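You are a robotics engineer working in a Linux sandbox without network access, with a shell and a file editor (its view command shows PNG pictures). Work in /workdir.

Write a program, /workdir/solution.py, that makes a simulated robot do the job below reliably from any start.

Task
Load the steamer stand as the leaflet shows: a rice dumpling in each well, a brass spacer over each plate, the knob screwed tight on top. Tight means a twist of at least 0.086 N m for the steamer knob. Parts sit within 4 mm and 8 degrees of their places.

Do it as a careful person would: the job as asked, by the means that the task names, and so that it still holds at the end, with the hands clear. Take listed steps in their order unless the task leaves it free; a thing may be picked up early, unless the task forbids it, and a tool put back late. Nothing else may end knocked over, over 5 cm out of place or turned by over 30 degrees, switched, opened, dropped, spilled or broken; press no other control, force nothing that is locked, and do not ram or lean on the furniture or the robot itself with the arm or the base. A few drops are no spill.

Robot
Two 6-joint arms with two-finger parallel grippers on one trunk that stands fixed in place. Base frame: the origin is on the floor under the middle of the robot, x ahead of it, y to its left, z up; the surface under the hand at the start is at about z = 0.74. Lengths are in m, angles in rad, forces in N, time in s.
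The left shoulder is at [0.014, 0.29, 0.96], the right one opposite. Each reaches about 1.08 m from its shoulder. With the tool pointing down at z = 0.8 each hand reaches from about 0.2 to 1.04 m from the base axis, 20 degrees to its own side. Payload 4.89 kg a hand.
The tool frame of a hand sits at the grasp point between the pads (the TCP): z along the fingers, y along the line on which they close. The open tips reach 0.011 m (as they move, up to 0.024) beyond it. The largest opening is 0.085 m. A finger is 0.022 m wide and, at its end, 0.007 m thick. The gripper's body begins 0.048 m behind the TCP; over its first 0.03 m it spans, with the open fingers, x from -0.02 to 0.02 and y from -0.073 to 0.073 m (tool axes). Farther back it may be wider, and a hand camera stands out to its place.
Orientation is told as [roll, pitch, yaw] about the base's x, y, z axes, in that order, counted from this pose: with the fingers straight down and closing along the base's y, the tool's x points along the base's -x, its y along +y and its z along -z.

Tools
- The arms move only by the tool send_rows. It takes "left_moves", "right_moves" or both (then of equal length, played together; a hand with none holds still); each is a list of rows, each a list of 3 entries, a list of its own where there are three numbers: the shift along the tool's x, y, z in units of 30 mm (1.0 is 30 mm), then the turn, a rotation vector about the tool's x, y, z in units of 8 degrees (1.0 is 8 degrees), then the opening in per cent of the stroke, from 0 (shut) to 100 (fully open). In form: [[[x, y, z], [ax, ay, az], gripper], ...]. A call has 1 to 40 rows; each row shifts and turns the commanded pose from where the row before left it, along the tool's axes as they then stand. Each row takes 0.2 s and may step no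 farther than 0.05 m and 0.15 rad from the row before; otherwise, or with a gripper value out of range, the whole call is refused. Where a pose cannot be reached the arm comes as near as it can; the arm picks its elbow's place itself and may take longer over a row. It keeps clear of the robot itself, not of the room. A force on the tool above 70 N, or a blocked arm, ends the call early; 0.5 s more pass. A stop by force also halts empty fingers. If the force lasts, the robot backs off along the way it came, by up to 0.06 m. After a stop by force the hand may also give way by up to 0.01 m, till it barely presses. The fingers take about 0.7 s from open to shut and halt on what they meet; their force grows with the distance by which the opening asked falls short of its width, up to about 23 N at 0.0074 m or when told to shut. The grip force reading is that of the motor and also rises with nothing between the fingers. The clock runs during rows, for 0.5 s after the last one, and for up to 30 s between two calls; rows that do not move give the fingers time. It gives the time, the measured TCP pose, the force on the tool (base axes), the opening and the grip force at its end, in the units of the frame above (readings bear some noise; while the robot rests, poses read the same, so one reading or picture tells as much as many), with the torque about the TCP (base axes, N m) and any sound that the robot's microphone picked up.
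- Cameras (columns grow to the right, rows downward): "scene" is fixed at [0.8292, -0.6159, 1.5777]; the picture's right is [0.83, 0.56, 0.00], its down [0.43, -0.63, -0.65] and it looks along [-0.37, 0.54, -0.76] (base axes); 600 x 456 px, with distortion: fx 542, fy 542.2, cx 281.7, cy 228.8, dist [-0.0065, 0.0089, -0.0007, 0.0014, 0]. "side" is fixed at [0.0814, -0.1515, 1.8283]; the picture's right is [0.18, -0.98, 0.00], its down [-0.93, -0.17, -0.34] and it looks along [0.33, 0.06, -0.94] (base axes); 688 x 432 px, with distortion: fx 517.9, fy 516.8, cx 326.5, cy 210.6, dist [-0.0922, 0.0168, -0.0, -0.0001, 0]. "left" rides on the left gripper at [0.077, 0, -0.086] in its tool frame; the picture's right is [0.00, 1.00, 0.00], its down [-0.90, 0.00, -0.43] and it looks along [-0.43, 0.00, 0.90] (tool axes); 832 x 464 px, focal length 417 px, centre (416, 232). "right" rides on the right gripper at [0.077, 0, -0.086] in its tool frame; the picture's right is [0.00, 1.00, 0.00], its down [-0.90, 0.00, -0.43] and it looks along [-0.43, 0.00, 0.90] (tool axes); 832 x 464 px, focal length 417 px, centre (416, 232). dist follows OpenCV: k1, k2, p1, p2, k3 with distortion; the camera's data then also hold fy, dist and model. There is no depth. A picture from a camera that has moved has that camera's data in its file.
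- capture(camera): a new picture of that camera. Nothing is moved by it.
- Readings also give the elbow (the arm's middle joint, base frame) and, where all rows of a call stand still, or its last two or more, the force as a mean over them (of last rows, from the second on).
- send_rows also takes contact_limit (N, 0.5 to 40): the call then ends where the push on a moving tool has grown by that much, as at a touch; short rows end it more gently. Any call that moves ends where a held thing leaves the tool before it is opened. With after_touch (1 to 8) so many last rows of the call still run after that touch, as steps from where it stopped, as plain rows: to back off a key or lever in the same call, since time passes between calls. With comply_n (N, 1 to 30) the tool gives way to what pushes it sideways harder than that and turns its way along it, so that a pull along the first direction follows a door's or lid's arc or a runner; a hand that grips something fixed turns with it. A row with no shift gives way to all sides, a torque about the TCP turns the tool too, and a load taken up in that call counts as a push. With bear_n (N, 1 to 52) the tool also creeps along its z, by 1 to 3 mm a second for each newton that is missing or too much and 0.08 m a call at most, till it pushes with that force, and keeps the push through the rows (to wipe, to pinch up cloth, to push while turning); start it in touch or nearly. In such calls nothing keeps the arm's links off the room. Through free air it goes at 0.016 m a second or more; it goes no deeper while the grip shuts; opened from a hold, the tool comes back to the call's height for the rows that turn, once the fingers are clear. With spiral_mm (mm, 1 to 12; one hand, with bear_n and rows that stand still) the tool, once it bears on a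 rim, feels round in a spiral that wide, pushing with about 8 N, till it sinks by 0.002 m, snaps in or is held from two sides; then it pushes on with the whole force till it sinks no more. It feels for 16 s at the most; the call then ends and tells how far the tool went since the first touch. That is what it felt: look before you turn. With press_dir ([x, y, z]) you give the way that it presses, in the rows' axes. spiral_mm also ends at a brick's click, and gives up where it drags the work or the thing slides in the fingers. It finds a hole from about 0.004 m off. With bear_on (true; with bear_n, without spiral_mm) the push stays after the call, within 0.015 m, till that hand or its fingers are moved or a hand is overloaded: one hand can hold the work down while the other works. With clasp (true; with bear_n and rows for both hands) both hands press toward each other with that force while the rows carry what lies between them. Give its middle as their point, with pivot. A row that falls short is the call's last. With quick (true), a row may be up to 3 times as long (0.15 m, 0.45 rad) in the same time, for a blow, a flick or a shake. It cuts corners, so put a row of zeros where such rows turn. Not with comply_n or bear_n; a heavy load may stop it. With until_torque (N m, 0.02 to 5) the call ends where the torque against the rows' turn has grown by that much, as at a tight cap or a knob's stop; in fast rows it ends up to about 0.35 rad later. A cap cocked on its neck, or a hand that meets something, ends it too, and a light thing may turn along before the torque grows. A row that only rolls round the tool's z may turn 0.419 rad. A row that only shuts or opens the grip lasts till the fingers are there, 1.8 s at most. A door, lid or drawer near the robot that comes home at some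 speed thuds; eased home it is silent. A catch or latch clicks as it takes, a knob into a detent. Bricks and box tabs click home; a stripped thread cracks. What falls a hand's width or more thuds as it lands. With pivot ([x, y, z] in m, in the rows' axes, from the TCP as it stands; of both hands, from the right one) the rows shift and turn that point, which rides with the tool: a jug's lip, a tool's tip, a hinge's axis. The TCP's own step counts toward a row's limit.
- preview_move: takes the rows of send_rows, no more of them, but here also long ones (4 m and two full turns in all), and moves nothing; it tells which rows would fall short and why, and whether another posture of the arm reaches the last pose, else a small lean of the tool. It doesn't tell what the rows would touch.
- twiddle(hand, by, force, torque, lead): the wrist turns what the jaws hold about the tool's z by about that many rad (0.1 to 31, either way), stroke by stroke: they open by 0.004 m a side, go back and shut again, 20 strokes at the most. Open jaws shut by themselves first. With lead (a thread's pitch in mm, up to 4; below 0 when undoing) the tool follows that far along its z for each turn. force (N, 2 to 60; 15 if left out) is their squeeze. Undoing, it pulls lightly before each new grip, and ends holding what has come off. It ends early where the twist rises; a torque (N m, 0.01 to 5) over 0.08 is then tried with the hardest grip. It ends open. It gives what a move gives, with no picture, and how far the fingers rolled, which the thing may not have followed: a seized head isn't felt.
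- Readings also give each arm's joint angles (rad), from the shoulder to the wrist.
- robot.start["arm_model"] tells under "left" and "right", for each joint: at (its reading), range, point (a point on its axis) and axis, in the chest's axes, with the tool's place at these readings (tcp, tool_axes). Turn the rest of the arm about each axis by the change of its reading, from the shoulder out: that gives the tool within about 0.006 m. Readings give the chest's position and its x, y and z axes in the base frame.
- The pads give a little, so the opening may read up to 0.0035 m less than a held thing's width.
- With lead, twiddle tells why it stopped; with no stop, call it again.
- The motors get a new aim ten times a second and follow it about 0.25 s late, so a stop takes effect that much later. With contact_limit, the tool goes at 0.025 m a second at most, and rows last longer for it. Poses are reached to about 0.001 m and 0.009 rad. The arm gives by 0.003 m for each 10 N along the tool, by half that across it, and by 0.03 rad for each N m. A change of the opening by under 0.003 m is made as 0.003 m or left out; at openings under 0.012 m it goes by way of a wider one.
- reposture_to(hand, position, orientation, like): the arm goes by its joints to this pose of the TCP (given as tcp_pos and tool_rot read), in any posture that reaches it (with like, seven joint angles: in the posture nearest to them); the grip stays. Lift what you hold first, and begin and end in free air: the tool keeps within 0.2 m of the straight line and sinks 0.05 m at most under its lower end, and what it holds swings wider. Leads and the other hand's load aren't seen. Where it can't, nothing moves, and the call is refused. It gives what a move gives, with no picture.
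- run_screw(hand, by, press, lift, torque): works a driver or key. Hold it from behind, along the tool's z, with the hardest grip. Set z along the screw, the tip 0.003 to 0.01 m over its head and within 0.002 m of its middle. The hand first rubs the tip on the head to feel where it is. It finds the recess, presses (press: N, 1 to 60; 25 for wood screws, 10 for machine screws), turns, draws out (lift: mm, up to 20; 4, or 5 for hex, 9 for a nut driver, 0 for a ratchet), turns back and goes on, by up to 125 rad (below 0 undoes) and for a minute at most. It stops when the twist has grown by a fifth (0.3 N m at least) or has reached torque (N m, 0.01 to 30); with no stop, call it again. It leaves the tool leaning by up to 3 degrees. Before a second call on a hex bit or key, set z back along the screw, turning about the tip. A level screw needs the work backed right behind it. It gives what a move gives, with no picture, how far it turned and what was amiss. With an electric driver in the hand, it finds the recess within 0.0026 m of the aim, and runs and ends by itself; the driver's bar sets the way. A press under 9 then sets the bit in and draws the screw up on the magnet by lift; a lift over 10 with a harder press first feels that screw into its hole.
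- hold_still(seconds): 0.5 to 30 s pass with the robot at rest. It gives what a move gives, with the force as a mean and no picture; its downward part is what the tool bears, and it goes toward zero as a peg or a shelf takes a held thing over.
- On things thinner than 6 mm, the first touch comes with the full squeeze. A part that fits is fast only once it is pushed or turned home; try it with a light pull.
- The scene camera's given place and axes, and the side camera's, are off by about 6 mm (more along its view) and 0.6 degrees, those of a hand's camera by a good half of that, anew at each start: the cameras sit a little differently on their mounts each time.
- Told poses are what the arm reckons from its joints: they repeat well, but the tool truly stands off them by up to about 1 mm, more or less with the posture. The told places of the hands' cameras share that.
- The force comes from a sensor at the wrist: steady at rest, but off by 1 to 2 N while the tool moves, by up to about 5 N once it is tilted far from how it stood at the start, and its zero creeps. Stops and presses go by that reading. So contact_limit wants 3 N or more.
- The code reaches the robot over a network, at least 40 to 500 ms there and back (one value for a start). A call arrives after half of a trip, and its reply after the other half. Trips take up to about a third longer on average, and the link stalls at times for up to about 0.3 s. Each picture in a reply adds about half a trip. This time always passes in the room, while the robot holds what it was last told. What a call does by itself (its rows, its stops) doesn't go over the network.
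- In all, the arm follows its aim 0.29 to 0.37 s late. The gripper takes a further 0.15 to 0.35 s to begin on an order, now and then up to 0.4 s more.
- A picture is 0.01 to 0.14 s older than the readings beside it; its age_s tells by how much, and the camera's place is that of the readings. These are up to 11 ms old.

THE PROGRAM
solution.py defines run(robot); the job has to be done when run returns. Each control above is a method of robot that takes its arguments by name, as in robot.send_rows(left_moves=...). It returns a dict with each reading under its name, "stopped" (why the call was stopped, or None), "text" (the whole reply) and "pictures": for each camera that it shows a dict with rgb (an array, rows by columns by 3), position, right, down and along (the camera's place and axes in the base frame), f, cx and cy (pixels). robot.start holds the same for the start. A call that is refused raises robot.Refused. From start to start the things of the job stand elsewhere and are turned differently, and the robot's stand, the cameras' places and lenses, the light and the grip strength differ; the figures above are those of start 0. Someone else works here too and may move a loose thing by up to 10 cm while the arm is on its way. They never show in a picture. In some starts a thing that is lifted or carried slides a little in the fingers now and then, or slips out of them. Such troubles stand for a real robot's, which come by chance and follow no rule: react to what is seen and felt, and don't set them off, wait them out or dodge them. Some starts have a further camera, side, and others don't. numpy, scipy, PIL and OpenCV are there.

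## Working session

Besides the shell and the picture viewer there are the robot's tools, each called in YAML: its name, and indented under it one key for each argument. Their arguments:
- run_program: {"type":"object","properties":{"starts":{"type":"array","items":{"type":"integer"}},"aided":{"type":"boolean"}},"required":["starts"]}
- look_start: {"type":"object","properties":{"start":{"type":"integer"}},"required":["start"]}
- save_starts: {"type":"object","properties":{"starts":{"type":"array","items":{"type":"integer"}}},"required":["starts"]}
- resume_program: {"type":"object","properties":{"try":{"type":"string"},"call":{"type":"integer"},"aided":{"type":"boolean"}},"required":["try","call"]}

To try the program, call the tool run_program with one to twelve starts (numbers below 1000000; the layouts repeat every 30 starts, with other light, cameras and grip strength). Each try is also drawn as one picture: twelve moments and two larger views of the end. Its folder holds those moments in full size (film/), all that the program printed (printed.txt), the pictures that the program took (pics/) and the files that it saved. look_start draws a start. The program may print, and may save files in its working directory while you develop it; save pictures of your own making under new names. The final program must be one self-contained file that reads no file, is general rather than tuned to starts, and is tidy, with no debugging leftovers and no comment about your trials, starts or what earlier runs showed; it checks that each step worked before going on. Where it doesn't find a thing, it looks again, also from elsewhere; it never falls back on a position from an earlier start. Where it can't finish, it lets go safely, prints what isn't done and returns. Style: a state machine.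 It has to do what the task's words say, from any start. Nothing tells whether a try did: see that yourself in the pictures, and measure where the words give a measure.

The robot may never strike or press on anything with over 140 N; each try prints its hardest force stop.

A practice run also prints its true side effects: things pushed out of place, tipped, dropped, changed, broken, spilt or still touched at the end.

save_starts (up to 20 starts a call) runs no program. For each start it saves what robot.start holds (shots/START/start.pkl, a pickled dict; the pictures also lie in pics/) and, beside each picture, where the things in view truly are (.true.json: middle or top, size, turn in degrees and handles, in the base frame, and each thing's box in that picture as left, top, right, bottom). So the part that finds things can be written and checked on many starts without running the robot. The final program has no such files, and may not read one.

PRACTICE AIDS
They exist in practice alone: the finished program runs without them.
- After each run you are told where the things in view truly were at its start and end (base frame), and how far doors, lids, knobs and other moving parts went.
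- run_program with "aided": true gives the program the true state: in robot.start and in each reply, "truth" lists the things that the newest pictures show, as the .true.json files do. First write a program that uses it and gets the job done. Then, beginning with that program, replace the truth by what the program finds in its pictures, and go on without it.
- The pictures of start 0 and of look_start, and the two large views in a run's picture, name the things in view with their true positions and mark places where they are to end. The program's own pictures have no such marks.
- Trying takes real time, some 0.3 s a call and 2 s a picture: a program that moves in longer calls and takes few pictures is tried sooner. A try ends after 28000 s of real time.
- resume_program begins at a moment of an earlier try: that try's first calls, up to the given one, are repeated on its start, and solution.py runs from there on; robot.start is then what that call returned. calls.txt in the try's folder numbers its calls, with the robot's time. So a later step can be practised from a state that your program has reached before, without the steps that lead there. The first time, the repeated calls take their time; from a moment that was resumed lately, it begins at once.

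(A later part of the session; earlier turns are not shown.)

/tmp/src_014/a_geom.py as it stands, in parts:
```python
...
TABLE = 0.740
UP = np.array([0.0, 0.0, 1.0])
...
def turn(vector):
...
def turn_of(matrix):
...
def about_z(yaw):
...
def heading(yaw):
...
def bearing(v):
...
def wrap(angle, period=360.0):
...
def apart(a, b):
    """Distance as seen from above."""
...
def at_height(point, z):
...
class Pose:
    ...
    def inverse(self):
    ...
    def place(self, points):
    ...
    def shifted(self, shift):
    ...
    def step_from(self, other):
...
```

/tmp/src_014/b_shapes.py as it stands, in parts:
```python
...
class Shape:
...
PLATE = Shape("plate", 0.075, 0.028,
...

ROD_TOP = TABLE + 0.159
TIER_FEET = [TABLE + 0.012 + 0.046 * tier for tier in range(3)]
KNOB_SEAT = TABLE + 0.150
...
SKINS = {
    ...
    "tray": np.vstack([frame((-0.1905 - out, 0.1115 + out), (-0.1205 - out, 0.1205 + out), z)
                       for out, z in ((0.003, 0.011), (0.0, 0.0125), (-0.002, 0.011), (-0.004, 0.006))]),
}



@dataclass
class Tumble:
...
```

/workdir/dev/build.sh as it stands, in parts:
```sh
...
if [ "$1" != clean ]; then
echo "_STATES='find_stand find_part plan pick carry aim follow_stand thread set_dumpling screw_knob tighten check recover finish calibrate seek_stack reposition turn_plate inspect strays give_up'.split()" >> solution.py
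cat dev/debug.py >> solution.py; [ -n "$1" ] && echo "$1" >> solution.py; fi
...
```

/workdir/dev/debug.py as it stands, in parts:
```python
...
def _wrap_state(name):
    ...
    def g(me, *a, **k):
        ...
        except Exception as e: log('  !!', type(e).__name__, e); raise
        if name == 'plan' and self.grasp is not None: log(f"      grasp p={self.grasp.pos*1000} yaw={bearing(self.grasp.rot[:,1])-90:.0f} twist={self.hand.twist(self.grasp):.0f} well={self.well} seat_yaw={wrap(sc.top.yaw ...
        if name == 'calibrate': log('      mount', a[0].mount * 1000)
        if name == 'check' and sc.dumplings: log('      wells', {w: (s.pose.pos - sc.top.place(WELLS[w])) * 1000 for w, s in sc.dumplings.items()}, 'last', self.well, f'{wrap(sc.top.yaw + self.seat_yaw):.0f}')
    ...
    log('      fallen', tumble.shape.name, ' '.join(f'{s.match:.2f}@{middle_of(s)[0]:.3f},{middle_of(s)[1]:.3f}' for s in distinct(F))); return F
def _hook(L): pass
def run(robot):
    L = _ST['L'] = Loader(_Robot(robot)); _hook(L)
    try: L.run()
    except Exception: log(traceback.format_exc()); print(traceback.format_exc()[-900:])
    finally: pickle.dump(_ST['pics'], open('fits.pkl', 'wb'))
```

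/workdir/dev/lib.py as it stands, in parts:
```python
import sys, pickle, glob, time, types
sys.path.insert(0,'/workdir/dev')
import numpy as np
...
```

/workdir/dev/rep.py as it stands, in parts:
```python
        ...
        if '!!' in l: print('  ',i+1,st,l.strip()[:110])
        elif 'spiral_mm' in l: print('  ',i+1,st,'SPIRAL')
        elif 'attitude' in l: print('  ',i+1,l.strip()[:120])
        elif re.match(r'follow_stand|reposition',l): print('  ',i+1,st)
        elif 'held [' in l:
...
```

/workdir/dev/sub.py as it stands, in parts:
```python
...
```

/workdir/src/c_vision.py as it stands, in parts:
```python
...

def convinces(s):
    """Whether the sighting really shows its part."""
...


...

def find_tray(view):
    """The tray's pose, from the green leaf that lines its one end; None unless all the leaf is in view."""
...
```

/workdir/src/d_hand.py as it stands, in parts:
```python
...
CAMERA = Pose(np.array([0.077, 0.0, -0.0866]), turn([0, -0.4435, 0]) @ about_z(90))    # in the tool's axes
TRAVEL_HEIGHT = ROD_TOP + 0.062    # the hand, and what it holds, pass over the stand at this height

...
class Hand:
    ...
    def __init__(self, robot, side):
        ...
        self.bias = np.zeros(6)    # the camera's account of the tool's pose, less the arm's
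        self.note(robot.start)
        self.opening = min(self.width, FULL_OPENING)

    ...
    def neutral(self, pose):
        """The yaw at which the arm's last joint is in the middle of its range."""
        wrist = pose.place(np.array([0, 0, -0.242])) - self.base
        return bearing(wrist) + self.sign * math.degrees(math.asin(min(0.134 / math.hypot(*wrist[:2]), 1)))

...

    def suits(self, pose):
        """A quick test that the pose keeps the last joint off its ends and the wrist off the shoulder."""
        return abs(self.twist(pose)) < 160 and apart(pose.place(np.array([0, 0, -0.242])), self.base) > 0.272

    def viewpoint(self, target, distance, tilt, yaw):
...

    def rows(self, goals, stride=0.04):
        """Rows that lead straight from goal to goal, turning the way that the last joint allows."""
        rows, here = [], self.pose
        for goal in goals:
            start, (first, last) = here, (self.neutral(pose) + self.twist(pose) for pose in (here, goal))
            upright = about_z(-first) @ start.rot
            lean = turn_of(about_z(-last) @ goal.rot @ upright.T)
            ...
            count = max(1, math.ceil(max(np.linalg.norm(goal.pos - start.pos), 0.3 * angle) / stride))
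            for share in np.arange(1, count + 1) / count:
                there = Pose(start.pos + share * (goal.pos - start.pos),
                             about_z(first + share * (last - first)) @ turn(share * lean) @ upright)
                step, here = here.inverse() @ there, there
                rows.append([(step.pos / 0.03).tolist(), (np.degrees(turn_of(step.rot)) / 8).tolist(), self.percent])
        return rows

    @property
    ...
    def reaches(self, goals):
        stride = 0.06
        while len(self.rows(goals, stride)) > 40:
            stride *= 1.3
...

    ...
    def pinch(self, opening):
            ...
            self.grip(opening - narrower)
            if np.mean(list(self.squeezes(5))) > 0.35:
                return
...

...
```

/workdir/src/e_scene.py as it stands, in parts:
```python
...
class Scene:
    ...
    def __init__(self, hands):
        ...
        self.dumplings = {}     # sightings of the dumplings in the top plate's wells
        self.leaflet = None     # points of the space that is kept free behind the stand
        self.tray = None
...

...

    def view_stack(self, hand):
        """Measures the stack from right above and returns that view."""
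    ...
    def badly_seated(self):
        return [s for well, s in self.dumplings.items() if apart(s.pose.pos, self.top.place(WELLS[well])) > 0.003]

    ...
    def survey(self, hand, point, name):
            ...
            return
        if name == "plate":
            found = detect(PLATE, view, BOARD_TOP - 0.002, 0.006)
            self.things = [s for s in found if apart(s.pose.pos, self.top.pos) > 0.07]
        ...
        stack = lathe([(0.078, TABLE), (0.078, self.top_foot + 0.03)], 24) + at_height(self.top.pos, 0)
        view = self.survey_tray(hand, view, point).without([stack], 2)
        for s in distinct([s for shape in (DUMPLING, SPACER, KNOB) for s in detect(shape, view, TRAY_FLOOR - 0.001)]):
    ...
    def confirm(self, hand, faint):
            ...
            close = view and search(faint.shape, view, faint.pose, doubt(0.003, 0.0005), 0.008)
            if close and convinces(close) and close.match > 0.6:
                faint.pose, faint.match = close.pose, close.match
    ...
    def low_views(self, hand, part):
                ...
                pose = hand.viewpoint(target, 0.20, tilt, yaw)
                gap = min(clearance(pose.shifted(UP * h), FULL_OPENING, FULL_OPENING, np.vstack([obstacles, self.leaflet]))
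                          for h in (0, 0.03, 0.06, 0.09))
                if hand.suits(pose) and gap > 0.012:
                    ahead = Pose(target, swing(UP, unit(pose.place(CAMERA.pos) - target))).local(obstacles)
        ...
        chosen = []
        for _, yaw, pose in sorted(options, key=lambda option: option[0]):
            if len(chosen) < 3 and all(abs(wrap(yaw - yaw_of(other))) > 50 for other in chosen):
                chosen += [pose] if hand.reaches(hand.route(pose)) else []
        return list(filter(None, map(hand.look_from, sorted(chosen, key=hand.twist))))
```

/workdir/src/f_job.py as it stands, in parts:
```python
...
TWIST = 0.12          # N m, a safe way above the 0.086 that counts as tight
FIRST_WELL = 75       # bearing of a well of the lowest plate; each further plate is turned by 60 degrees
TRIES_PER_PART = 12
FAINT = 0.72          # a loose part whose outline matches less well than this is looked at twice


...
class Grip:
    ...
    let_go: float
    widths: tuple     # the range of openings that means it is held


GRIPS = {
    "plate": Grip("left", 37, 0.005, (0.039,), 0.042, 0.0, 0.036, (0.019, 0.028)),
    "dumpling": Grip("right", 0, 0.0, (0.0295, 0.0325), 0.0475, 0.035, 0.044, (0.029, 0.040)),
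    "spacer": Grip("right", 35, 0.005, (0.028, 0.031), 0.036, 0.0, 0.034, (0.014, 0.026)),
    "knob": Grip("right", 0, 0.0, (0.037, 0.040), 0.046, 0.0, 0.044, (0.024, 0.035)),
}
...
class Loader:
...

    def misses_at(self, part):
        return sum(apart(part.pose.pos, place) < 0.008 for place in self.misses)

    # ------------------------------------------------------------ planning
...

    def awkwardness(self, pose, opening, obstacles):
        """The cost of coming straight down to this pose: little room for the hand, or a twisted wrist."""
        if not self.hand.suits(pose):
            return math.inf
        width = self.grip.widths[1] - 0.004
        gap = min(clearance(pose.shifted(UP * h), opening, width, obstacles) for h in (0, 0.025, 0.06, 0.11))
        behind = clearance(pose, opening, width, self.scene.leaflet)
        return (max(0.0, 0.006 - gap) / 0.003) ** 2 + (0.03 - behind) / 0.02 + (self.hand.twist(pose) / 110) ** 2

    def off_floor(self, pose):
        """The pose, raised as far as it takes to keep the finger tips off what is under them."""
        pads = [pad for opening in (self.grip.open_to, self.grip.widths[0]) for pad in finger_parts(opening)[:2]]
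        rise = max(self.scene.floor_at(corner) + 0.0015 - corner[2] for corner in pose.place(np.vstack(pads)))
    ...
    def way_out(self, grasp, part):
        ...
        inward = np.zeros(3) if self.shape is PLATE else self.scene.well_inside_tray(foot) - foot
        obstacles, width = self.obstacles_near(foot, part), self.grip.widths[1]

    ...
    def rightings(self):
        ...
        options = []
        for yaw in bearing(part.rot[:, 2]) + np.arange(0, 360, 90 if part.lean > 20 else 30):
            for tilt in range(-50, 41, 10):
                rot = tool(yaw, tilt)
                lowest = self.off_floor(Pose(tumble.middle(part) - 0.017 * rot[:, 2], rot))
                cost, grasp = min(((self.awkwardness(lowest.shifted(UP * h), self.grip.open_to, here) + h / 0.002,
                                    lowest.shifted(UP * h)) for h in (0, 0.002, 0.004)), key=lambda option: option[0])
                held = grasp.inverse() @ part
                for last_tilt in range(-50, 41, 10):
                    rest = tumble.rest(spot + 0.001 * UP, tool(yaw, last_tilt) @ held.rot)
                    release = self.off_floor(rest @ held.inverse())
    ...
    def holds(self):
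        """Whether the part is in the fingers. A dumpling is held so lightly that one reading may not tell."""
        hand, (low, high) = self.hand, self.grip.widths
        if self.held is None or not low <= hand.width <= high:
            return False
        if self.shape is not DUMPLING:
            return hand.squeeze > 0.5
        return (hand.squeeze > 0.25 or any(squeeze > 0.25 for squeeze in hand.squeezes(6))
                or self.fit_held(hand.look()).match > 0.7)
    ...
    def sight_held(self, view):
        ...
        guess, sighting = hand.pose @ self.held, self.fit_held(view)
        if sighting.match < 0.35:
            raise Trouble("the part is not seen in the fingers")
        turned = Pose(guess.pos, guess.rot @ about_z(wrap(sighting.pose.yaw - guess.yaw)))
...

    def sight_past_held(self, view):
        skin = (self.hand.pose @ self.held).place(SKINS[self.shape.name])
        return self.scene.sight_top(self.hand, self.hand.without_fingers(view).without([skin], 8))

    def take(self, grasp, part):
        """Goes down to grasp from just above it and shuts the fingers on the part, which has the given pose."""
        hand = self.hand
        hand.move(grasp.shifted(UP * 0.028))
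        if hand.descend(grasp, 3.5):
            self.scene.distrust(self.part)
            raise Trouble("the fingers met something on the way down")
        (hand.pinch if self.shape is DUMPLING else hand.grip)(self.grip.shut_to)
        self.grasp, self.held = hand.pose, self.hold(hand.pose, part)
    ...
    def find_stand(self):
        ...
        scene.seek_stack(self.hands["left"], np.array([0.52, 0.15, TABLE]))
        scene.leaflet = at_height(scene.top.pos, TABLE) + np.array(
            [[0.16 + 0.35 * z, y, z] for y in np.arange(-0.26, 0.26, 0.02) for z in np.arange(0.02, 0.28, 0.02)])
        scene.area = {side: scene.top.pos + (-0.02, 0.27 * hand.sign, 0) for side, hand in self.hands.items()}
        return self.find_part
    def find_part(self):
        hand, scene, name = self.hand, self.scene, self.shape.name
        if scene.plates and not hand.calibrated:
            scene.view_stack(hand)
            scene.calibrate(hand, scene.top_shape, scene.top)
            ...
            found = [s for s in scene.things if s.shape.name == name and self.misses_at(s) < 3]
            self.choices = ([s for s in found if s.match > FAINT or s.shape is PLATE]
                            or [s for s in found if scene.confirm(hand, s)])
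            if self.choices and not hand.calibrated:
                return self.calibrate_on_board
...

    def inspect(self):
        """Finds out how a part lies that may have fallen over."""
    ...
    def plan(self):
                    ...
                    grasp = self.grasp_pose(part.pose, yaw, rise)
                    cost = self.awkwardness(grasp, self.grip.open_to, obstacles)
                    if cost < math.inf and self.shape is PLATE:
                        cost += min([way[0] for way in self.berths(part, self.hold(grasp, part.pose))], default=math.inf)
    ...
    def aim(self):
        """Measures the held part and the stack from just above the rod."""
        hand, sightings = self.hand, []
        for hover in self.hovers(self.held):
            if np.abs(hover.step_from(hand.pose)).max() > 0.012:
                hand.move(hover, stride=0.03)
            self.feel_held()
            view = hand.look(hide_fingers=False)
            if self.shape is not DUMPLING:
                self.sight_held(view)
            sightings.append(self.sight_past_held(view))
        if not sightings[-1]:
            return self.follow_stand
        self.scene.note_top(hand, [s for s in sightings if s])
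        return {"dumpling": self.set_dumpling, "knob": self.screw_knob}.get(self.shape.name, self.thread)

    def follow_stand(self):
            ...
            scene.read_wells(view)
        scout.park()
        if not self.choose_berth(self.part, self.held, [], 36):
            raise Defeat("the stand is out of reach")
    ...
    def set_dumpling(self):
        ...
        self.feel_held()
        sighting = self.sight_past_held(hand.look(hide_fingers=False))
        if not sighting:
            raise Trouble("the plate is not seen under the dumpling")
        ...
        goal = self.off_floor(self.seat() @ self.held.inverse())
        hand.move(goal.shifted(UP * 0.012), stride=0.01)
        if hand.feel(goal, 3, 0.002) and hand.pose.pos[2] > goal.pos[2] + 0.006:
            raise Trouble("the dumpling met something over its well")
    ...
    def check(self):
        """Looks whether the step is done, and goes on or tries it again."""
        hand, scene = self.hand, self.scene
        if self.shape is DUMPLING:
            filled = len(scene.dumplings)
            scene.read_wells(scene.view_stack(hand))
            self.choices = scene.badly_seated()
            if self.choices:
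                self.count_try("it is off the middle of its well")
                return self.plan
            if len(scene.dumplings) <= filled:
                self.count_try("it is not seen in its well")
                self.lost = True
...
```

View /workdir/view/a.png

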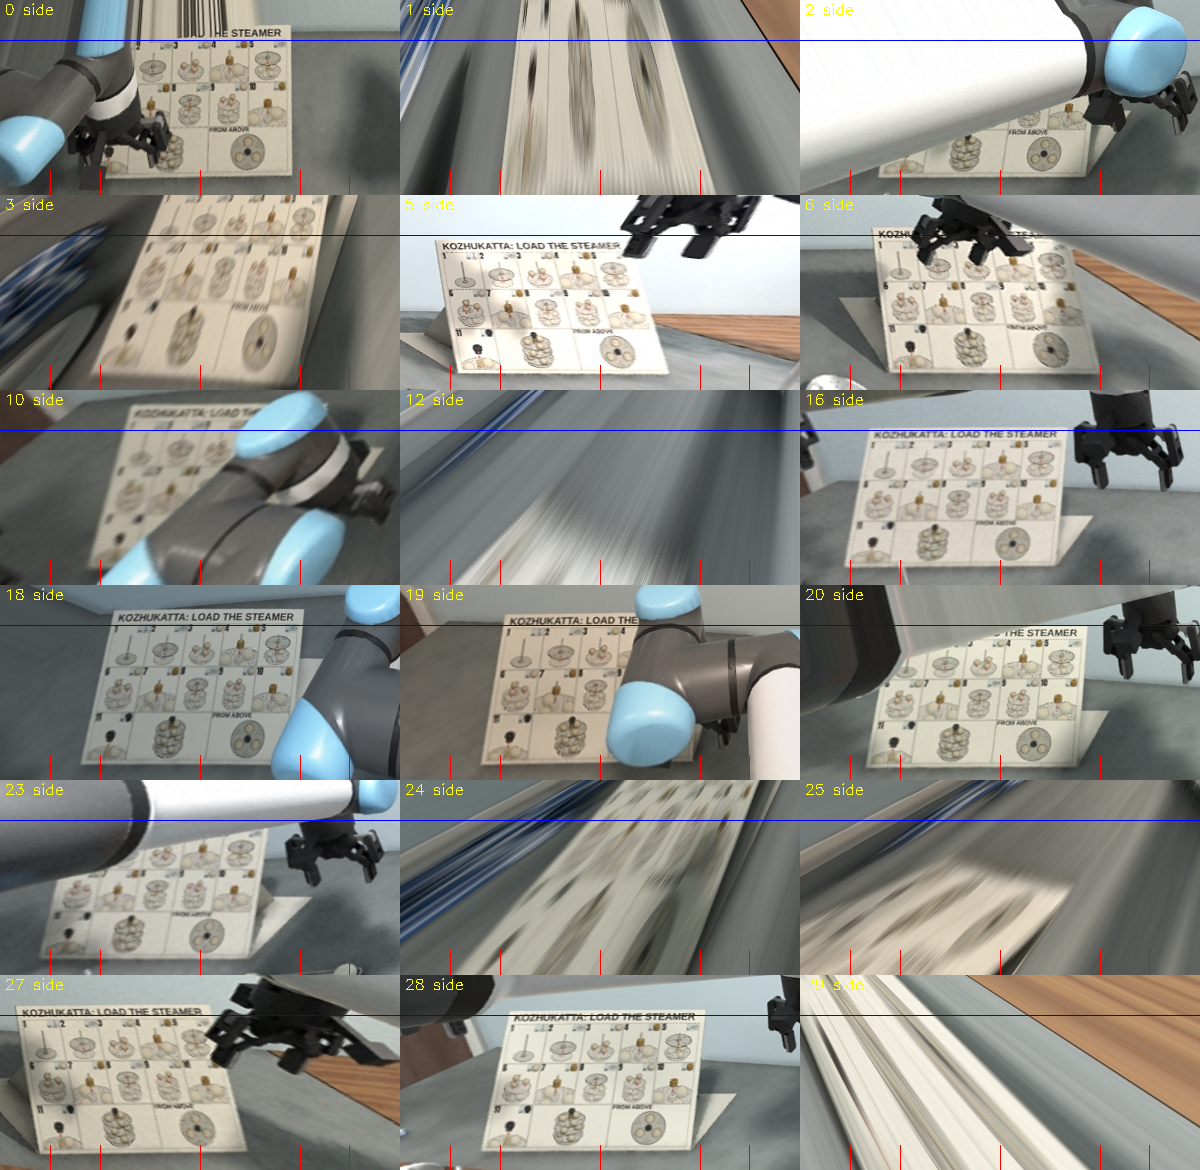

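```bash
cd /workdir; cat > dev/p26.py <<'E'
import sys; sys.path.insert(0,'/workdir/dev')
from sub import sub
sub('src/b_shapes.py',[
('''
ROD_TOP = TABLE + 0.159''','''LEAFLET_FOOT = Shape("leaflet", 0.2, 0.0, creases=[np.outer(np.arange(-0.07, 0.12, 0.004), (0, 1, 0))])

ROD_TOP = TABLE + 0.159'''),
('''(-0.004, 0.006))]),
}


''','''(-0.004, 0.006))]),
    "leaflet": np.array([[0.45 * z, y, z] for y in np.arange(-0.22, 0.35, 0.02) for z in np.arange(0, 0.31, 0.02)]),
}

'''),
])
sub('src/c_vision.py',[
('''def convinces(s):''','''def is_plain(s):
    """Whether the sighting has a sharp outline round a light and even inside, as a dumpling has and a glint has not."""
    view = s.view
    _, outline, normals = view.edges_of(s.shape, s.pose)
    spokes = outline - outline.mean(0)
    inside = outline - np.multiply.outer((0.3, 0.55, 0.8), spokes)
    grey = np.median(view.sample(view.grey, inside))
    slope = np.linalg.norm(np.dstack([view.sample(slopes, inside) for slopes in view.slopes]), axis=2)
    miss, trust = view.find_edges(outline, normals, 2)
    return (grey > 0.4 * np.percentile(view.grey, 90)
            and np.percentile(slope, 90) * np.linalg.norm(spokes, axis=1).mean() < 1.3 * (grey + 25)
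            and np.mean(((np.abs(miss) < 1.5) & (trust > 0.99))[view.sees(outline)]) > 0.5)


def convinces(s):'''),
('''def find_tray(view):''','''def find_leaflet(view, stand):
    """The pose of the leaflet's foot, the first straight edge behind the stand; unseen, it counts as close behind."""
    shifts, yaws = np.outer(np.arange(0.09, 0.36, 0.001), (1, 0, 0)), range(-12, 13)
    rates = np.array([rate(LEAFLET_FOOT, view, Pose(stand, about_z(yaw)), shifts) for yaw in yaws])
    if rates.max() < 0.5:
        return Pose(stand + (0.14, 0, 0))
    near = rates[:, :np.argmax(rates.max(0) >= 0.5) + 6]
    yaw, shift = np.unravel_index(near.argmax(), near.shape)
    return Pose(stand + shifts[shift], about_z(yaws[yaw]))


def find_tray(view):'''),
])
sub('src/d_hand.py',[
('''        self.note(robot.start)
''','''        self.keep_off = np.zeros((0, 3))    # points on the leaflet
        self.note(robot.start)
'''),
('''    def suits(self, pose):
        """A quick test that the pose keeps the last joint off its ends and the wrist off the shoulder."""
        return abs(self.twist(pose)) < 160 and apart(pose.place(np.array([0, 0, -0.242])), self.base) > 0.272
''','''    def leeway(self, pose):
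        return clearance(pose, FULL_OPENING, 0.0, self.keep_off)

    def suits(self, pose):
        """A quick test: the last joint is off its ends, the wrist off the shoulder and the hand off the leaflet."""
        return abs(self.twist(pose)) < 160 and apart(pose.place(WRIST), self.base) > 0.272 and self.leeway(pose) > 0.01
'''),
('pose.place(np.array([0, 0, -0.242])) - self.base','pose.place(WRIST) - self.base'),
('TRAVEL_HEIGHT = ROD','WRIST = np.array([0.0, 0.0, -0.242])\nTRAVEL_HEIGHT = ROD'),
('''    def rows(self, goals, stride=0.04):
        """Rows that lead straight from goal to goal, turning the way that the last joint allows."""
        rows, here = [], self.pose
        for goal in goals:
            start, (first, last) = here, (self.neutral(pose) + self.twist(pose) for pose in (here, goal))
''','''    def path(self, goals, stride):
        """Poses that lead straight from goal to goal, turning the way that the last joint allows."""
        poses = []
        for start, goal in zip([self.pose, *goals], goals):
            first, last = (self.neutral(pose) + self.twist(pose) for pose in (start, goal))
'''),
('''            for share in np.arange(1, count + 1) / count:
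                there = Pose(start.pos + share * (goal.pos - start.pos),
                             about_z(first + share * (last - first)) @ turn(share * lean) @ upright)
                step, here = here.inverse() @ there, there
                rows.append([(step.pos / 0.03).tolist(), (np.degrees(turn_of(step.rot)) / 8).tolist(), self.percent])
        return rows
''','''            poses += [Pose(start.pos + share * (goal.pos - start.pos),
                           about_z(first + share * (last - first)) @ turn(share * lean) @ upright)
                      for share in np.arange(1, count + 1) / count]
        return poses

    def rows(self, goals, stride):
        poses = self.path(goals, stride)
        steps = [here.inverse() @ there for here, there in zip([self.pose, *poses], poses)]
        return [[(step.pos / 0.03).tolist(), (np.degrees(turn_of(step.rot)) / 8).tolist(), self.percent]
                for step in steps]
'''),
('''        stride = 0.06
        while len(self.rows(goals, stride)) > 40:''','''        """Whether the arm can go from goal to goal, and stays off the leaflet."""
        if min(map(self.leeway, self.path(goals, 0.04))) < min(0.003, self.leeway(self.pose)):
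            return False
        stride = 0.06
        while len(self.path(goals, stride)) > 40:'''),
('np.mean(list(self.squeezes(5))) > 0.35','np.mean(list(self.squeezes(5))) > 0.45'),
])
sub('src/e_scene.py',[
("None     # points of the space that is kept free behind the stand","None     # points on the leaflet behind the stand"),
('''    def view_stack(self, hand):''','''    def survey_leaflet(self, hand):
        stand = at_height(self.top.pos, TABLE)
        view = self.overview(hand, stand + (0.08, 0, 0)) or hand.look()
        self.leaflet = find_leaflet(view, stand).place(SKINS["leaflet"])
        for each in self.hands.values():
            each.keep_off = self.leaflet

    def view_stack(self, hand):'''),
('self.top.place(WELLS[well])) > 0.003]','self.top.place(WELLS[well])) > 0.0033]'),
('''        if name == "plate":
            found = detect(PLATE, view,''','''        if name == "plate":
            found = detect(PLATE, view.without([self.leaflet], 2),'''),
('.without([stack], 2)','.without([stack, self.leaflet], 2)'),
('''            if close and convinces(close) and close.match > 0.6:''','''            if close and convinces(close) and close.match > 0.6 and (close.shape.name != "dumpling" or is_plain(close)):'''),
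('''                gap = min(clearance(pose.shifted(UP * h), FULL_OPENING, FULL_OPENING, np.vstack([obstacles, self.leaflet]))
                          for h in (0, 0.03, 0.06, 0.09))
''','''                gap = min(clearance(pose.shifted(UP * h), FULL_OPENING, FULL_OPENING, obstacles)
                          for h in (0, 0.03, 0.06, 0.09))
'''),
('''        for _, yaw, pose in sorted(options, key=lambda option: option[0]):
            if len(chosen) < 3 and all(abs(wrap(yaw - yaw_of(other))) > 50 for other in chosen):
                chosen += [pose] if hand.reaches(hand.route(pose)) else []
''','''        for spacing, wanted in ((50, 3), (25, 2), (10, 2)):
            for _, yaw, pose in sorted(options, key=lambda option: option[0]):
                if len(chosen) < wanted and all(abs(wrap(yaw - yaw_of(other))) > spacing for other in chosen):
                    chosen += [pose] if hand.reaches(hand.route(pose)) else []
'''),
])
sub('src/f_job.py',[
('FIRST_WELL = 75 ','FIRST_WELL = 90 '),
('TRIES_PER_PART = 12\n','TRIES_PER_PART = 12\nFARTHEST = 0.83       # the right hand serves all wells of a stand that is no farther from its shoulder\n'),
('''    widths: tuple     # the range of openings that means it is held
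''','''    width: float      # its width between the pads
'''),
('0.036, (0.019, 0.028))','0.036, 0.024)'),('0.044, (0.029, 0.040))','0.044, 0.037)'),
('0.034, (0.014, 0.026))','0.034, 0.022)'),('0.044, (0.024, 0.035))','0.044, 0.032)'),
('''    def awkwardness(self, pose, opening, obstacles):
        """The cost of coming straight down to this pose: little room for the hand, or a twisted wrist."""
        if not self.hand.suits(pose):
            return math.inf
        width = self.grip.widths[1] - 0.004
        gap = min(clearance(pose.shifted(UP * h), opening, width, obstacles) for h in (0, 0.025, 0.06, 0.11))
        behind = clearance(pose, opening, width, self.scene.leaflet)
        return (max(0.0, 0.006 - gap) / 0.003) ** 2 + (0.03 - behind) / 0.02 + (self.hand.twist(pose) / 110) ** 2
''','''    def awkwardness(self, pose, opening, obstacles, least_gap=-math.inf):
        """The cost of coming straight down to this pose: little room for the hand, or a twisted wrist."""
        hand = self.hand
        if not hand.suits(pose):
            return math.inf
        gap = min(clearance(pose.shifted(UP * h), opening, self.grip.width, obstacles) for h in (0, 0.025, 0.06, 0.11))
        cost = (max(0.0, 0.006 - gap) / 0.003) ** 2 + (0.03 - hand.leeway(pose)) / 0.02 + (hand.twist(pose) / 110) ** 2
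        return cost if gap > least_gap else math.inf
'''),
('(self.grip.open_to, self.grip.widths[0])','(self.grip.open_to, self.grip.width - 0.008)'),
('self.obstacles_near(foot, part), self.grip.widths[1]','self.obstacles_near(foot, part), self.grip.width + 0.004'),
('''        for yaw in bearing(part.rot[:, 2]) + np.arange(0, 360, 90 if part.lean > 20 else 30):
            for tilt in range(-50, 41, 10):
                rot = tool(yaw, tilt)
                lowest = self.off_floor(Pose(tumble.middle(part) - 0.017 * rot[:, 2], rot))
                cost, grasp = min(((self.awkwardness(lowest.shifted(UP * h), self.grip.open_to, here) + h / 0.002,
                                    lowest.shifted(UP * h)) for h in (0, 0.002, 0.004)), key=lambda option: option[0])
                held = grasp.inverse() @ part
                for last_tilt in range(-50, 41, 10):
''','''        fallen, tilts = part.lean > 20, range(-50, 41, 10)
        for yaw in bearing(part.rot[:, 2]) + np.arange(0, 360, 90 if fallen else 10):
            for tilt in tilts:
                rot = tool(yaw, tilt)
                lowest = self.off_floor(Pose(tumble.middle(part) - 0.017 * rot[:, 2], rot))
                shifts = [UP * up + heading(yaw) * ahead for up in (0, 0.002, 0.004) for ahead in (0, -0.004, 0.004)]
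                costs = [self.awkwardness(lowest.shifted(shift), self.grip.open_to, here) + np.abs(shift).sum() / 0.002
                         for shift in shifts]
                cost, grasp = min(costs), lowest.shifted(shifts[np.argmin(costs)])
                held = grasp.inverse() @ part
                for last_tilt in tilts if fallen else [tilt]:
'''),
('''        hand, (low, high) = self.hand, self.grip.widths
        if self.held is None or not low <= hand.width <= high:
            return False
        if self.shape is not DUMPLING:
            return hand.squeeze > 0.5
''','''        hand = self.hand
        if self.held is None or hand.width < self.grip.width - 0.008:
            return False
        if self.shape is not DUMPLING:
            return hand.squeeze > 0.5 and hand.width < self.grip.width + 0.001
'''),
('''        if sighting.match < 0.35:
''','''        if sighting.match < 0.35 and sighting.spots < 6:
'''),
('''    def sight_past_held(self, view):
        skin = (self.hand.pose @ self.held).place(SKINS[self.shape.name])
        return self.scene.sight_top(self.hand, self.hand.without_fingers(view).without([skin], 8))
''','''    def past_held(self, view):
        """The part of the view that is hidden by neither the fingers nor what they hold."""
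        skin = (self.hand.pose @ self.held).place(SKINS[self.shape.name])
        return self.hand.without_fingers(view).without([skin], 8)

    def look_with_held(self, hover):
        """Measures the held part from hover, and returns the view past it."""
        hand = self.hand
        if np.abs(hover.step_from(hand.pose)).max() > 0.012:
            hand.move(hover, stride=0.03)
        self.feel_held()
        view = hand.look(hide_fingers=False)
        if self.shape is not DUMPLING:
            self.sight_held(view)
        return self.past_held(view)

    def clearer_hover(self, view):
        """A pose level with the present one from which more of the stack shows past the held part, or None."""
        hand, shifts = self.hand, level_grid(0.12, 0.01)
        points, _, _ = view.edges_of(self.scene.top_shape, self.scene.top)
        shown = view.sees(view.project(points - shifts[:, None])).mean(1)
        merits = np.minimum(shown, 0.35) - 0.8 * np.linalg.norm(shifts, axis=1)
        hovers = (hand.pose.shifted(shift) for shift in shifts[np.argsort(-merits)[:30]])
        return next((hover for hover in hovers if hand.suits(hover) and hand.reaches([hover])), None)
'''),
('''        scene.leaflet = at_height(scene.top.pos, TABLE) + np.array(
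            [[0.16 + 0.35 * z, y, z] for y in np.arange(-0.26, 0.26, 0.02) for z in np.arange(0.02, 0.28, 0.02)])
''','''        scene.survey_leaflet(self.hands["left"])
'''),
('''        if scene.plates and not hand.calibrated:
''','''        if self.hands["left"].calibrated and self.too_far():
            return self.draw_stand
        if scene.plates and not hand.calibrated:
'''),
('''            self.choices = ([s for s in found if s.match > FAINT or s.shape is PLATE]
                            or [s for s in found if scene.confirm(hand, s)])
''','''            self.choices = ([s for s in found if s.shape is PLATE or s.match > FAINT and scene.trusts(s)]
                            or self.first_confirmed(found))
'''),
('''    def misses_at(self, part):
        return sum(apart(part.pose.pos, place) < 0.008 for place in self.misses)
''','''    def too_far(self):
        return apart(self.scene.top.pos, self.hands["right"].base) > FARTHEST

    def misses_at(self, part):
        return sum(apart(part.pose.pos, place) < 0.008 for place in self.misses)

    def first_confirmed(self, doubtful):
        """A list of the first of these sightings that a second look bears out."""
        for part in sorted(doubtful, key=lambda s: 0.2 * self.misses_at(s) - s.match - self.scene.trusts(s)):
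            if self.scene.confirm(self.hand, part):
                return [part]
            self.misses.append(part.pose.pos)
        return []
'''),
('''    def inspect(self):''','''    def draw_stand(self):
        """Lifts the stand a little by its rod and sets it down nearer, where the right hand reaches all its wells."""
        self.count_try("the stand is first brought nearer")
        hand, scene = self.hands["left"], self.scene
        scene.view_stack(hand)
        over_rod = at_height(scene.top.pos, ROD_TOP + 0.014)
        grasp = Pose(over_rod, tool(hand.neutral(Pose(over_rod, tool(0)))))
        if not hand.reaches(hand.route(grasp)):
            raise Defeat("the stand is out of reach")
        hand.travel(grasp.shifted(UP * 0.025), 0.025)
        try:
            if not hand.descend(grasp, 3.5):
                hand.grip(0.0)
                hand.move(hand.pose.shifted(UP * 0.005), stride=0.002)
                hand.feel(hand.pose.shifted((-0.044, 0, 0)), 5)
                hand.feel(Pose(at_height(hand.pose.pos, over_rod[2]), hand.pose.rot), 5, 0.002)
        finally:
            hand.grip(0.025)
            hand.move(raised(hand.pose), stride=0.02)
        scene.top = Pose(at_height(hand.pose.pos, scene.top_foot), scene.top.rot)
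        view = scene.view_stack(hand)
        if scene.plates:
            scene.read_wells(view)
        return self.find_part if self.held is None else self.follow_stand

    def inspect(self):'''),
('''                    cost = self.awkwardness(grasp, self.grip.open_to, obstacles)
''','''                    cost = self.awkwardness(grasp, self.grip.open_to, obstacles, least_gap=-0.0005)
'''),
('''        hand, sightings = self.hand, []
        for hover in self.hovers(self.held):
            if np.abs(hover.step_from(hand.pose)).max() > 0.012:
                hand.move(hover, stride=0.03)
            self.feel_held()
            view = hand.look(hide_fingers=False)
            if self.shape is not DUMPLING:
                self.sight_held(view)
            sightings.append(self.sight_past_held(view))
        if not sightings[-1]:
            return self.follow_stand
        self.scene.note_top(hand, [s for s in sightings if s])
''','''        hand, scene = self.hand, self.scene
        views = [self.look_with_held(hover) for hover in self.hovers(self.held)]
        sightings = [scene.sight_top(hand, view) for view in views]
        if not sightings[-1] or sightings[-1].shown < 0.2:
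            hover = self.clearer_hover(views[-1]) or hand.pose
            sightings.append(scene.sight_top(hand, self.look_with_held(hover)))
        if not sightings[-1]:
            return self.follow_stand
        scene.note_top(hand, [s for s in sightings if s])
'''),
('''        scout.park()
        if not self.choose''','''        if scout.side == "left" and self.too_far():
            return self.draw_stand
        scout.park()
        if not self.choose'''),
('''        sighting = self.sight_past_held(hand.look(hide_fingers=False))
''','''        sighting = self.scene.sight_top(hand, self.past_held(hand.look(hide_fingers=False)))
'''),
('''        hand.move(goal.shifted(UP * 0.012), stride=0.01)
        if hand.feel(goal, 3, 0.002) and hand''','''        if hand.descend(goal, 3, 0.004) and hand'''),
])
E
python3 dev/p26.py; sed -i 's/self.grip.widths\[1\]-.004/self.grip.width/' dev/debug.py; sed -i "s/turn_plate/turn_plate draw_stand survey_leaflet confirm/" dev/build.sh; grep -n "widths\|sight_past_held" src/*.py dev/debug.py; dev/build.sh
grep -h "grasp p=" runs/02[1-5]*/log.txt | sed 's/.*gap=//' | sort -n | head -20 | tr '\n' ' '
python3 - <<'E'
exec(open('/workdir/dev/lib.py').read())
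import collections
C=collections.Counter()
for r in ('025_start0','025_start5','025_start23','025_start29','025_start13'):
    F=fits_of(r); N=[n for n in sorted(F) if F[n]['state'].startswith(('find_part','pick','strays')) and F[n]['side']=='right']
    if r.endswith('13'): N=N[:14]
    for n in N:
        v=view_of(r,n)
        for sh,pose in v.items:
            if sh.name!='dumpling': continue
            s=fit(sh,v,pose,doubt(.002,.001)); ok=is_plain(s); true=s.match>0.85
            C[r,F[n]['state'].split()[0],true,bool(ok)]+=1
            if true!=ok and (true or s.match>0.6): print(r,n,F[n]['state'],f'{s.match:.2f}',pose.pos,ok)
print(C)
E
```

```text
1871 solution.py
-5.2 -5.1 -3.4 -3.1 -3.0 -3.0 -2.8 -2.7 -2.6 -2.2 -0.4 -0.3 2.0 2.2 2.4 2.7 2.7 4.5 4.6 4.8 025_start0 70 pick dumpling of tier 1 0.95 [ 0.42 -0.21  0.74] False
025_start0 123 find_part dumpling of tier 1 0.84 [ 0.56 -0.32  0.74] True
025_start0 127 pick dumpling of tier 1 0.94 [ 0.56 -0.15  0.74] False
025_start0 150 find_part spacer of tier 1 0.80 [ 0.58 -0.26  0.74] True
025_start0 196 find_part dumpling of tier 2 0.81 [ 0.58 -0.26  0.74] True
025_start0 224 find_part dumpling of tier 2 0.83 [ 0.58 -0.26  0.74] True
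025_start0 224 find_part dumpling of tier 2 0.66 [0.34 0.17 0.74] True
025_start0 280 find_part spacer of tier 2 0.80 [ 0.58 -0.26  0.74] True
025_start0 326 find_part dumpling of tier 3 0.83 [ 0.56 -0.32  0.74] True
025_start0 326 find_part dumpling of tier 3 0.81 [ 0.42 -0.3   0.74] True
025_start0 326 find_part dumpling of tier 3 0.61 [ 0.32 -0.12  0.74] True
025_start0 330 pick dumpling of tier 3 1.00 [ 0.42 -0.3   0.74] False
025_start0 354 find_part dumpling of tier 3 0.83 [ 0.56 -0.32  0.74] True
025_start0 358 pick dumpling of tier 3 0.98 [ 0.56 -0.32  0.74] False
025_start0 397 strays dumpling of tier 3 0.84 [ 0.58 -0.26  0.74] True
025_start0 401 pick dumpling of tier 3 0.98 [ 0.58 -0.26  0.74] False
025_start0 737 find_part dumpling of tier 3 0.77 [0.93 0.16 0.74] True
025_start0 737 find_part dumpling of tier 3 0.64 [ 0.98 -0.05  0.74] True
025_start5 124 find_part dumpling of tier 1 0.67 [ 0.32 -0.27  0.74] True
025_start5 152 find_part spacer of tier 1 0.66 [ 0.32 -0.27  0.74] True
025_start5 200 find_part dumpling of tier 2 0.66 [ 0.32 -0.27  0.74] True
025_start5 255 find_part dumpling of tier 2 0.61 [ 0.32 -0.28  0.74] True
025_start5 329 find_part dumpling of tier 3 0.66 [ 0.32 -0.27  0.74] True
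025_start5 383 find_part dumpling of tier 3 0.72 [ 0.32 -0.27  0.74] True
025_start23 73 pick dumpling of tier 1 1.00 [ 0.41 -0.22  0.74] False
025_start29 96 find_part dumpling of tier 1 0.72 [ 0.43 -0.37  0.74] True
025_start29 123 find_part dumpling of tier 1 0.70 [ 0.43 -0.37  0.74] True
025_start29 131 find_part dumpling of tier 1 0.72 [ 0.43 -0.37  0.74] True
025_start29 218 strays dumpling of tier 1 0.81 [ 0.41 -0.23  0.75] True
025_start29 221 strays dumpling of tier 1 0.72 [ 0.43 -0.37  0.74] True
025_start29 249 find_part spacer of tier 1 0.72 [ 0.43 -0.37  0.74] True
025_start29 296 find_part dumpling of tier 2 0.80 [ 0.43 -0.37  0.74] True
025_start29 323 find_part dumpling of tier 2 0.84 [ 0.58 -0.36  0.74] True
025_start29 323 find_part dumpling of tier 2 0.72 [ 0.43 -0.37  0.74] True
025_start29 353 find_part dumpling of tier 2 0.77 [ 0.43 -0.37  0.74] True
Counter({('025_start0', 'find_part', np.False_, False): 80, ('025_start13', 'find_part', np.True_, True): 78, ('025_start23', 'find_part', np.True_, True): 45, ('025_start0', 'find_part', np.True_, True): 44, ('025_start29', 'find_part', np.True_, True): 44, ('025_start5', 'find_part', np.True_, True): 35, ('025_start0', 'find_part', np.False_, True): 23, ('025_start29', 'strays', np.True_, True): 17, ('025_start29', 'pick', np.True_, True): 11, ('025_start5', 'find_part', np.False_, True): 10, ('025_start13', 'find_part', np.False_, False): 10, ('025_start5', 'pick', np.True_, True): 9, ('025_start23', 'pick', np.True_, True): 9, ('025_start29', 'find_part', np.False_, True): 8, ('025_start5', 'find_part', np.False_, False): 7, ('025_start29', 'strays', np.False_, False): 6, ('025_start0', 'pick', np.True_, False): 5, ('025_start23', 'find_part', np.False_, False): 5, ('025_start0', 'pick', np.True_, True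): 4, ('025_start29', 'find_part', np.False_, False): 3, ('025_start0', 'strays', np.False_, True): 2, ('025_start29', 'strays', np.False_, True): 2, ('025_start13', 'pick', np.True_, True): 2, ('025_start0', 'strays', np.True_, True): 1, ('025_start0', 'strays', np.False_, False): 1, ('025_start23', 'pick', np.True_, False): 1, ('025_start23', 'find_part', np.False_, True): 1, ('025_start29', 'pick', np.False_, False): 1})
```

```bash
cd /workdir; python3 - <<'E'
import sys; sys.path.insert(0,'/workdir/dev')
from sub import sub
sub('src/e_scene.py',[('''            if close and convinces(close) and close.match > 0.6 and (close.shape.name != "dumpling" or is_plain(close)):
                faint.pose, faint.match = close.pose, close.match
''','''            if not close or close.match < 0.6 or not convinces(close):
                continue
            if faint.shape.name != "dumpling" or is_plain(faint) or is_plain(close):
                faint.pose, faint.match = close.pose, close.match
''')])
E
grep -B3 "grasp p=.*gap=-" runs/02[1-5]*/log.txt | grep "plan \[\|grasp p" | cut -c6-150
python3 - <<'E'
exec(open('/workdir/dev/lib.py').read())
r='025_start2'; F=fits_of(r)
for n in sorted(F):
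    if F[n]['state'].startswith('aim') and n<200:
        v=view_of(r,n); it=v.items
        held=[p for s,p in it if s is PLATE]; 
        if not held: continue
        v=v.without([held[0].place(SKINS['plate'])],8); top=Pose(np.array([0.48,-0.05,TABLE]))
        pts,_,_=v.edges_of(STAND,top); shifts=level_grid(0.12,0.01); shown=v.sees(v.project(pts-shifts[:,None])).mean(1)
        m=np.minimum(shown,.35)-.8*np.linalg.norm(shifts,axis=1); b=m.argmax()
        print(n, v.hand.pos, f'{yaw_of(v.hand):.0f} now {shown[len(shown)//2]:.2f}', shifts[b], f'{shown[b]:.2f}')
E
sed -n 1,56p runs/025_start2/log.txt | grep "top \[" | head -2
```

```text
025_start0/log.txt-plan [spacer of tier 2] t=397.9 call=280 cpu=31
025_start0/log.txt:      grasp p=[ 314.8 -123.5  774.8] yaw=-40 twist=-90 well=None seat_yaw=42 gap=-0.3
025_start13/log.txt:      grasp p=[ 840.1 -175.3  773.7] yaw=17 twist=9 well=2 seat_yaw=113 gap=-2.7
025_start13/log.txt:      grasp p=[ 909.2 -247.9  773.9] yaw=-3 twist=-6 well=2 seat_yaw=113 gap=-5.1
025_start13/log.txt:      grasp p=[ 889.9 -118.1  774. ] yaw=23 twist=11 well=2 seat_yaw=113 gap=-2.8
025_start13/log.txt:      grasp p=[ 841.7 -177.4  773.7] yaw=14 twist=7 well=2 seat_yaw=113 gap=-2.6
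025_start13/log.txt:      grasp p=[ 771.6 -102.   774.7] yaw=17 twist=3 well=2 seat_yaw=113 gap=-5.2
025_start13/log.txt:      grasp p=[ 890.5 -118.6  774. ] yaw=18 twist=7 well=2 seat_yaw=113 gap=-3.1
025_start13/log.txt:      grasp p=[ 770.6 -246.   773.1] yaw=9 twist=6 well=2 seat_yaw=113 gap=-0.4
025_start13/log.txt:      grasp p=[ 841.1 -179.6  774.7] yaw=16 twist=8 well=2 seat_yaw=113 gap=-2.2
025_start13/log.txt:      grasp p=[ 900.7 -229.3  773.6] yaw=-4 twist=-8 well=2 seat_yaw=113 gap=-3.0
025_start29/log.txt-plan [spacer of tier 3] t=828.0 call=531 cpu=82
025_start29/log.txt:      grasp p=[ 286.4 -287.9  767.6] yaw=-220 twist=156 well=None seat_yaw=18 gap=-3.0
025_start29/log.txt-plan [spacer of tier 3] t=866.2 call=552 cpu=92
025_start29/log.txt:      grasp p=[ 283.9 -280.2  771. ] yaw=-100 twist=-127 well=None seat_yaw=28 gap=-3.4
35 [ 0.4  -0.04  0.96] -10 now 0.14 [ 0.02 -0.11  0.  ] 0.37
37 [ 0.42 -0.    0.96] -40 now 0.15 [-0.04 -0.11  0.  ] 0.37
48 [ 0.4  -0.04  0.96] -9 now 0.14 [ 0.01 -0.12  0.  ] 0.36
50 [ 0.42 -0.    0.96] -39 now 0.14 [-0.04 -0.11  0.  ] 0.38
61 [ 0.4  -0.04  0.96] -9 now 0.13 [ 0.01 -0.11  0.  ] 0.34
63 [ 0.42 -0.    0.97] -39 now 0.14 [-0.05 -0.1   0.  ] 0.35
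74 [ 0.4  -0.04  0.96] -9 now 0.12 [ 0.01 -0.12  0.  ] 0.36
76 [ 0.42 -0.    0.96] -39 now 0.14 [-0.04 -0.11  0.  ] 0.38
87 [ 0.4  -0.04  0.97] -9 now 0.02 [0.08 0.12 0.  ] 0.38
89 [ 0.4  -0.04  0.97] -9 now 0.02 [0.08 0.12 0.  ] 0.38
91 [ 0.42 -0.    0.96] -39 now 0.03 [-0.05 -0.12  0.  ] 0.35
102 [ 0.39 -0.04  0.97] -8 now 0.03 [ 0.06 -0.12  0.  ] 0.36
104 [ 0.41 -0.    0.97] -37 now 0.03 [0.12 0.09 0.  ] 0.37
115 [ 0.39 -0.04  0.97] -7 now 0.00 [0.08 0.12 0.  ] 0.33
117 [ 0.41 -0.    0.97] -38 now 0.00 [0.12 0.1  0.  ] 0.39
128 [ 0.38 -0.04  0.97] -7 now 0.00 [0.09 0.12 0.  ] 0.33
130 [0.4  0.   0.97] -38 now 0.00 [-0.1  -0.12  0.  ] 0.33
141 [ 0.39 -0.04  0.97] -7 now 0.00 [0.09 0.12 0.  ] 0.34
143 [0.4  0.   0.97] -38 now 0.00 [-0.11 -0.12  0.  ] 0.34
154 [ 0.38 -0.04  0.97] -8 now 0.00 [0.1  0.12 0.  ] 0.32
156 [0.4  0.   0.97] -37 now 0.00 [-0.11 -0.12  0.  ] 0.33
167 [ 0.38 -0.04  0.97] -8 now 0.00 [0.1  0.12 0.  ] 0.31
169 [0.4  0.   0.97] -37 now 0.00 [-0.12 -0.12  0.  ] 0.34
180 [ 0.38 -0.04  0.97] -7 now 0.00 [0.09 0.12 0.  ] 0.36
182 [0.4  0.   0.97] -37 now 0.00 [-0.1  -0.12  0.  ] 0.32
      top [474.8 -53.  740. ] yaw=2.7 err=[-3.2  0.   0.5] tilt=0
```

```bash
cd /workdir; python3 - <<'E'
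import sys; sys.path.insert(0,'/workdir/dev')
from sub import sub
sub('dev/debug.py',[('''    try: L.run()
''','''    try: L.run(); _judge(robot, L)
'''),('''def _hook(L): pass
''','''def _hook(L): pass
def _judge(robot, L):
    T = []
    for cam in ('scene', 'side'):
        try: T += [t for t in robot.capture(camera=cam).get('truth') or [] if not any(np.allclose(t['centre'], u['centre'], atol=2e-3) and t['name'] == u['name'] for u in T)]
        except Exception: pass
    of = lambda n: sorted([t for t in T if t['name'] == n], key=lambda t: t['centre'][2])
    P = of('steamer plate')
    if not P: return
    c = np.array(P[0]['centre']); wells = [Pose(np.array(p['centre']) - 0.014 * UP, about_z(p['yaw'] + 90)).place(WELLS) for p in P]
    log('JUDGE plates', [(p['centre'][2], round(wrap(p['yaw'] - P[0]['yaw'] - 60 * k, 120)), p['tilt']) for k, p in enumerate(P)],
        'dumplings', [(round(1000 * np.linalg.norm(np.vstack(wells) + 0.0175 * UP - d['centre'], axis=1).min(), 1), d['tilt']) for d in of('rice dumpling')],
        'spacers', [(s['centre'][2], round(1000 * apart(s['centre'], c), 1), s['tilt']) for s in of('brass spacer')])
''')])
sub('dev/rep.py',[("        elif 'spiral_mm' in l:","        elif l.startswith('JUDGE'): print('  ',l)\n        elif 'spiral_mm' in l:"),("follow_stand|reposition","follow_stand|reposition|draw_stand")])
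sub('dev/debug.py',[("        if name == 'calibrate':","        if name == 'survey_leaflet': log('      leaflet', (sc.leaflet[176] - sc.top.pos) * 1000)\n        if name == 'calibrate':")])
E
dev/build.sh
```

```text
1886 solution.py
```

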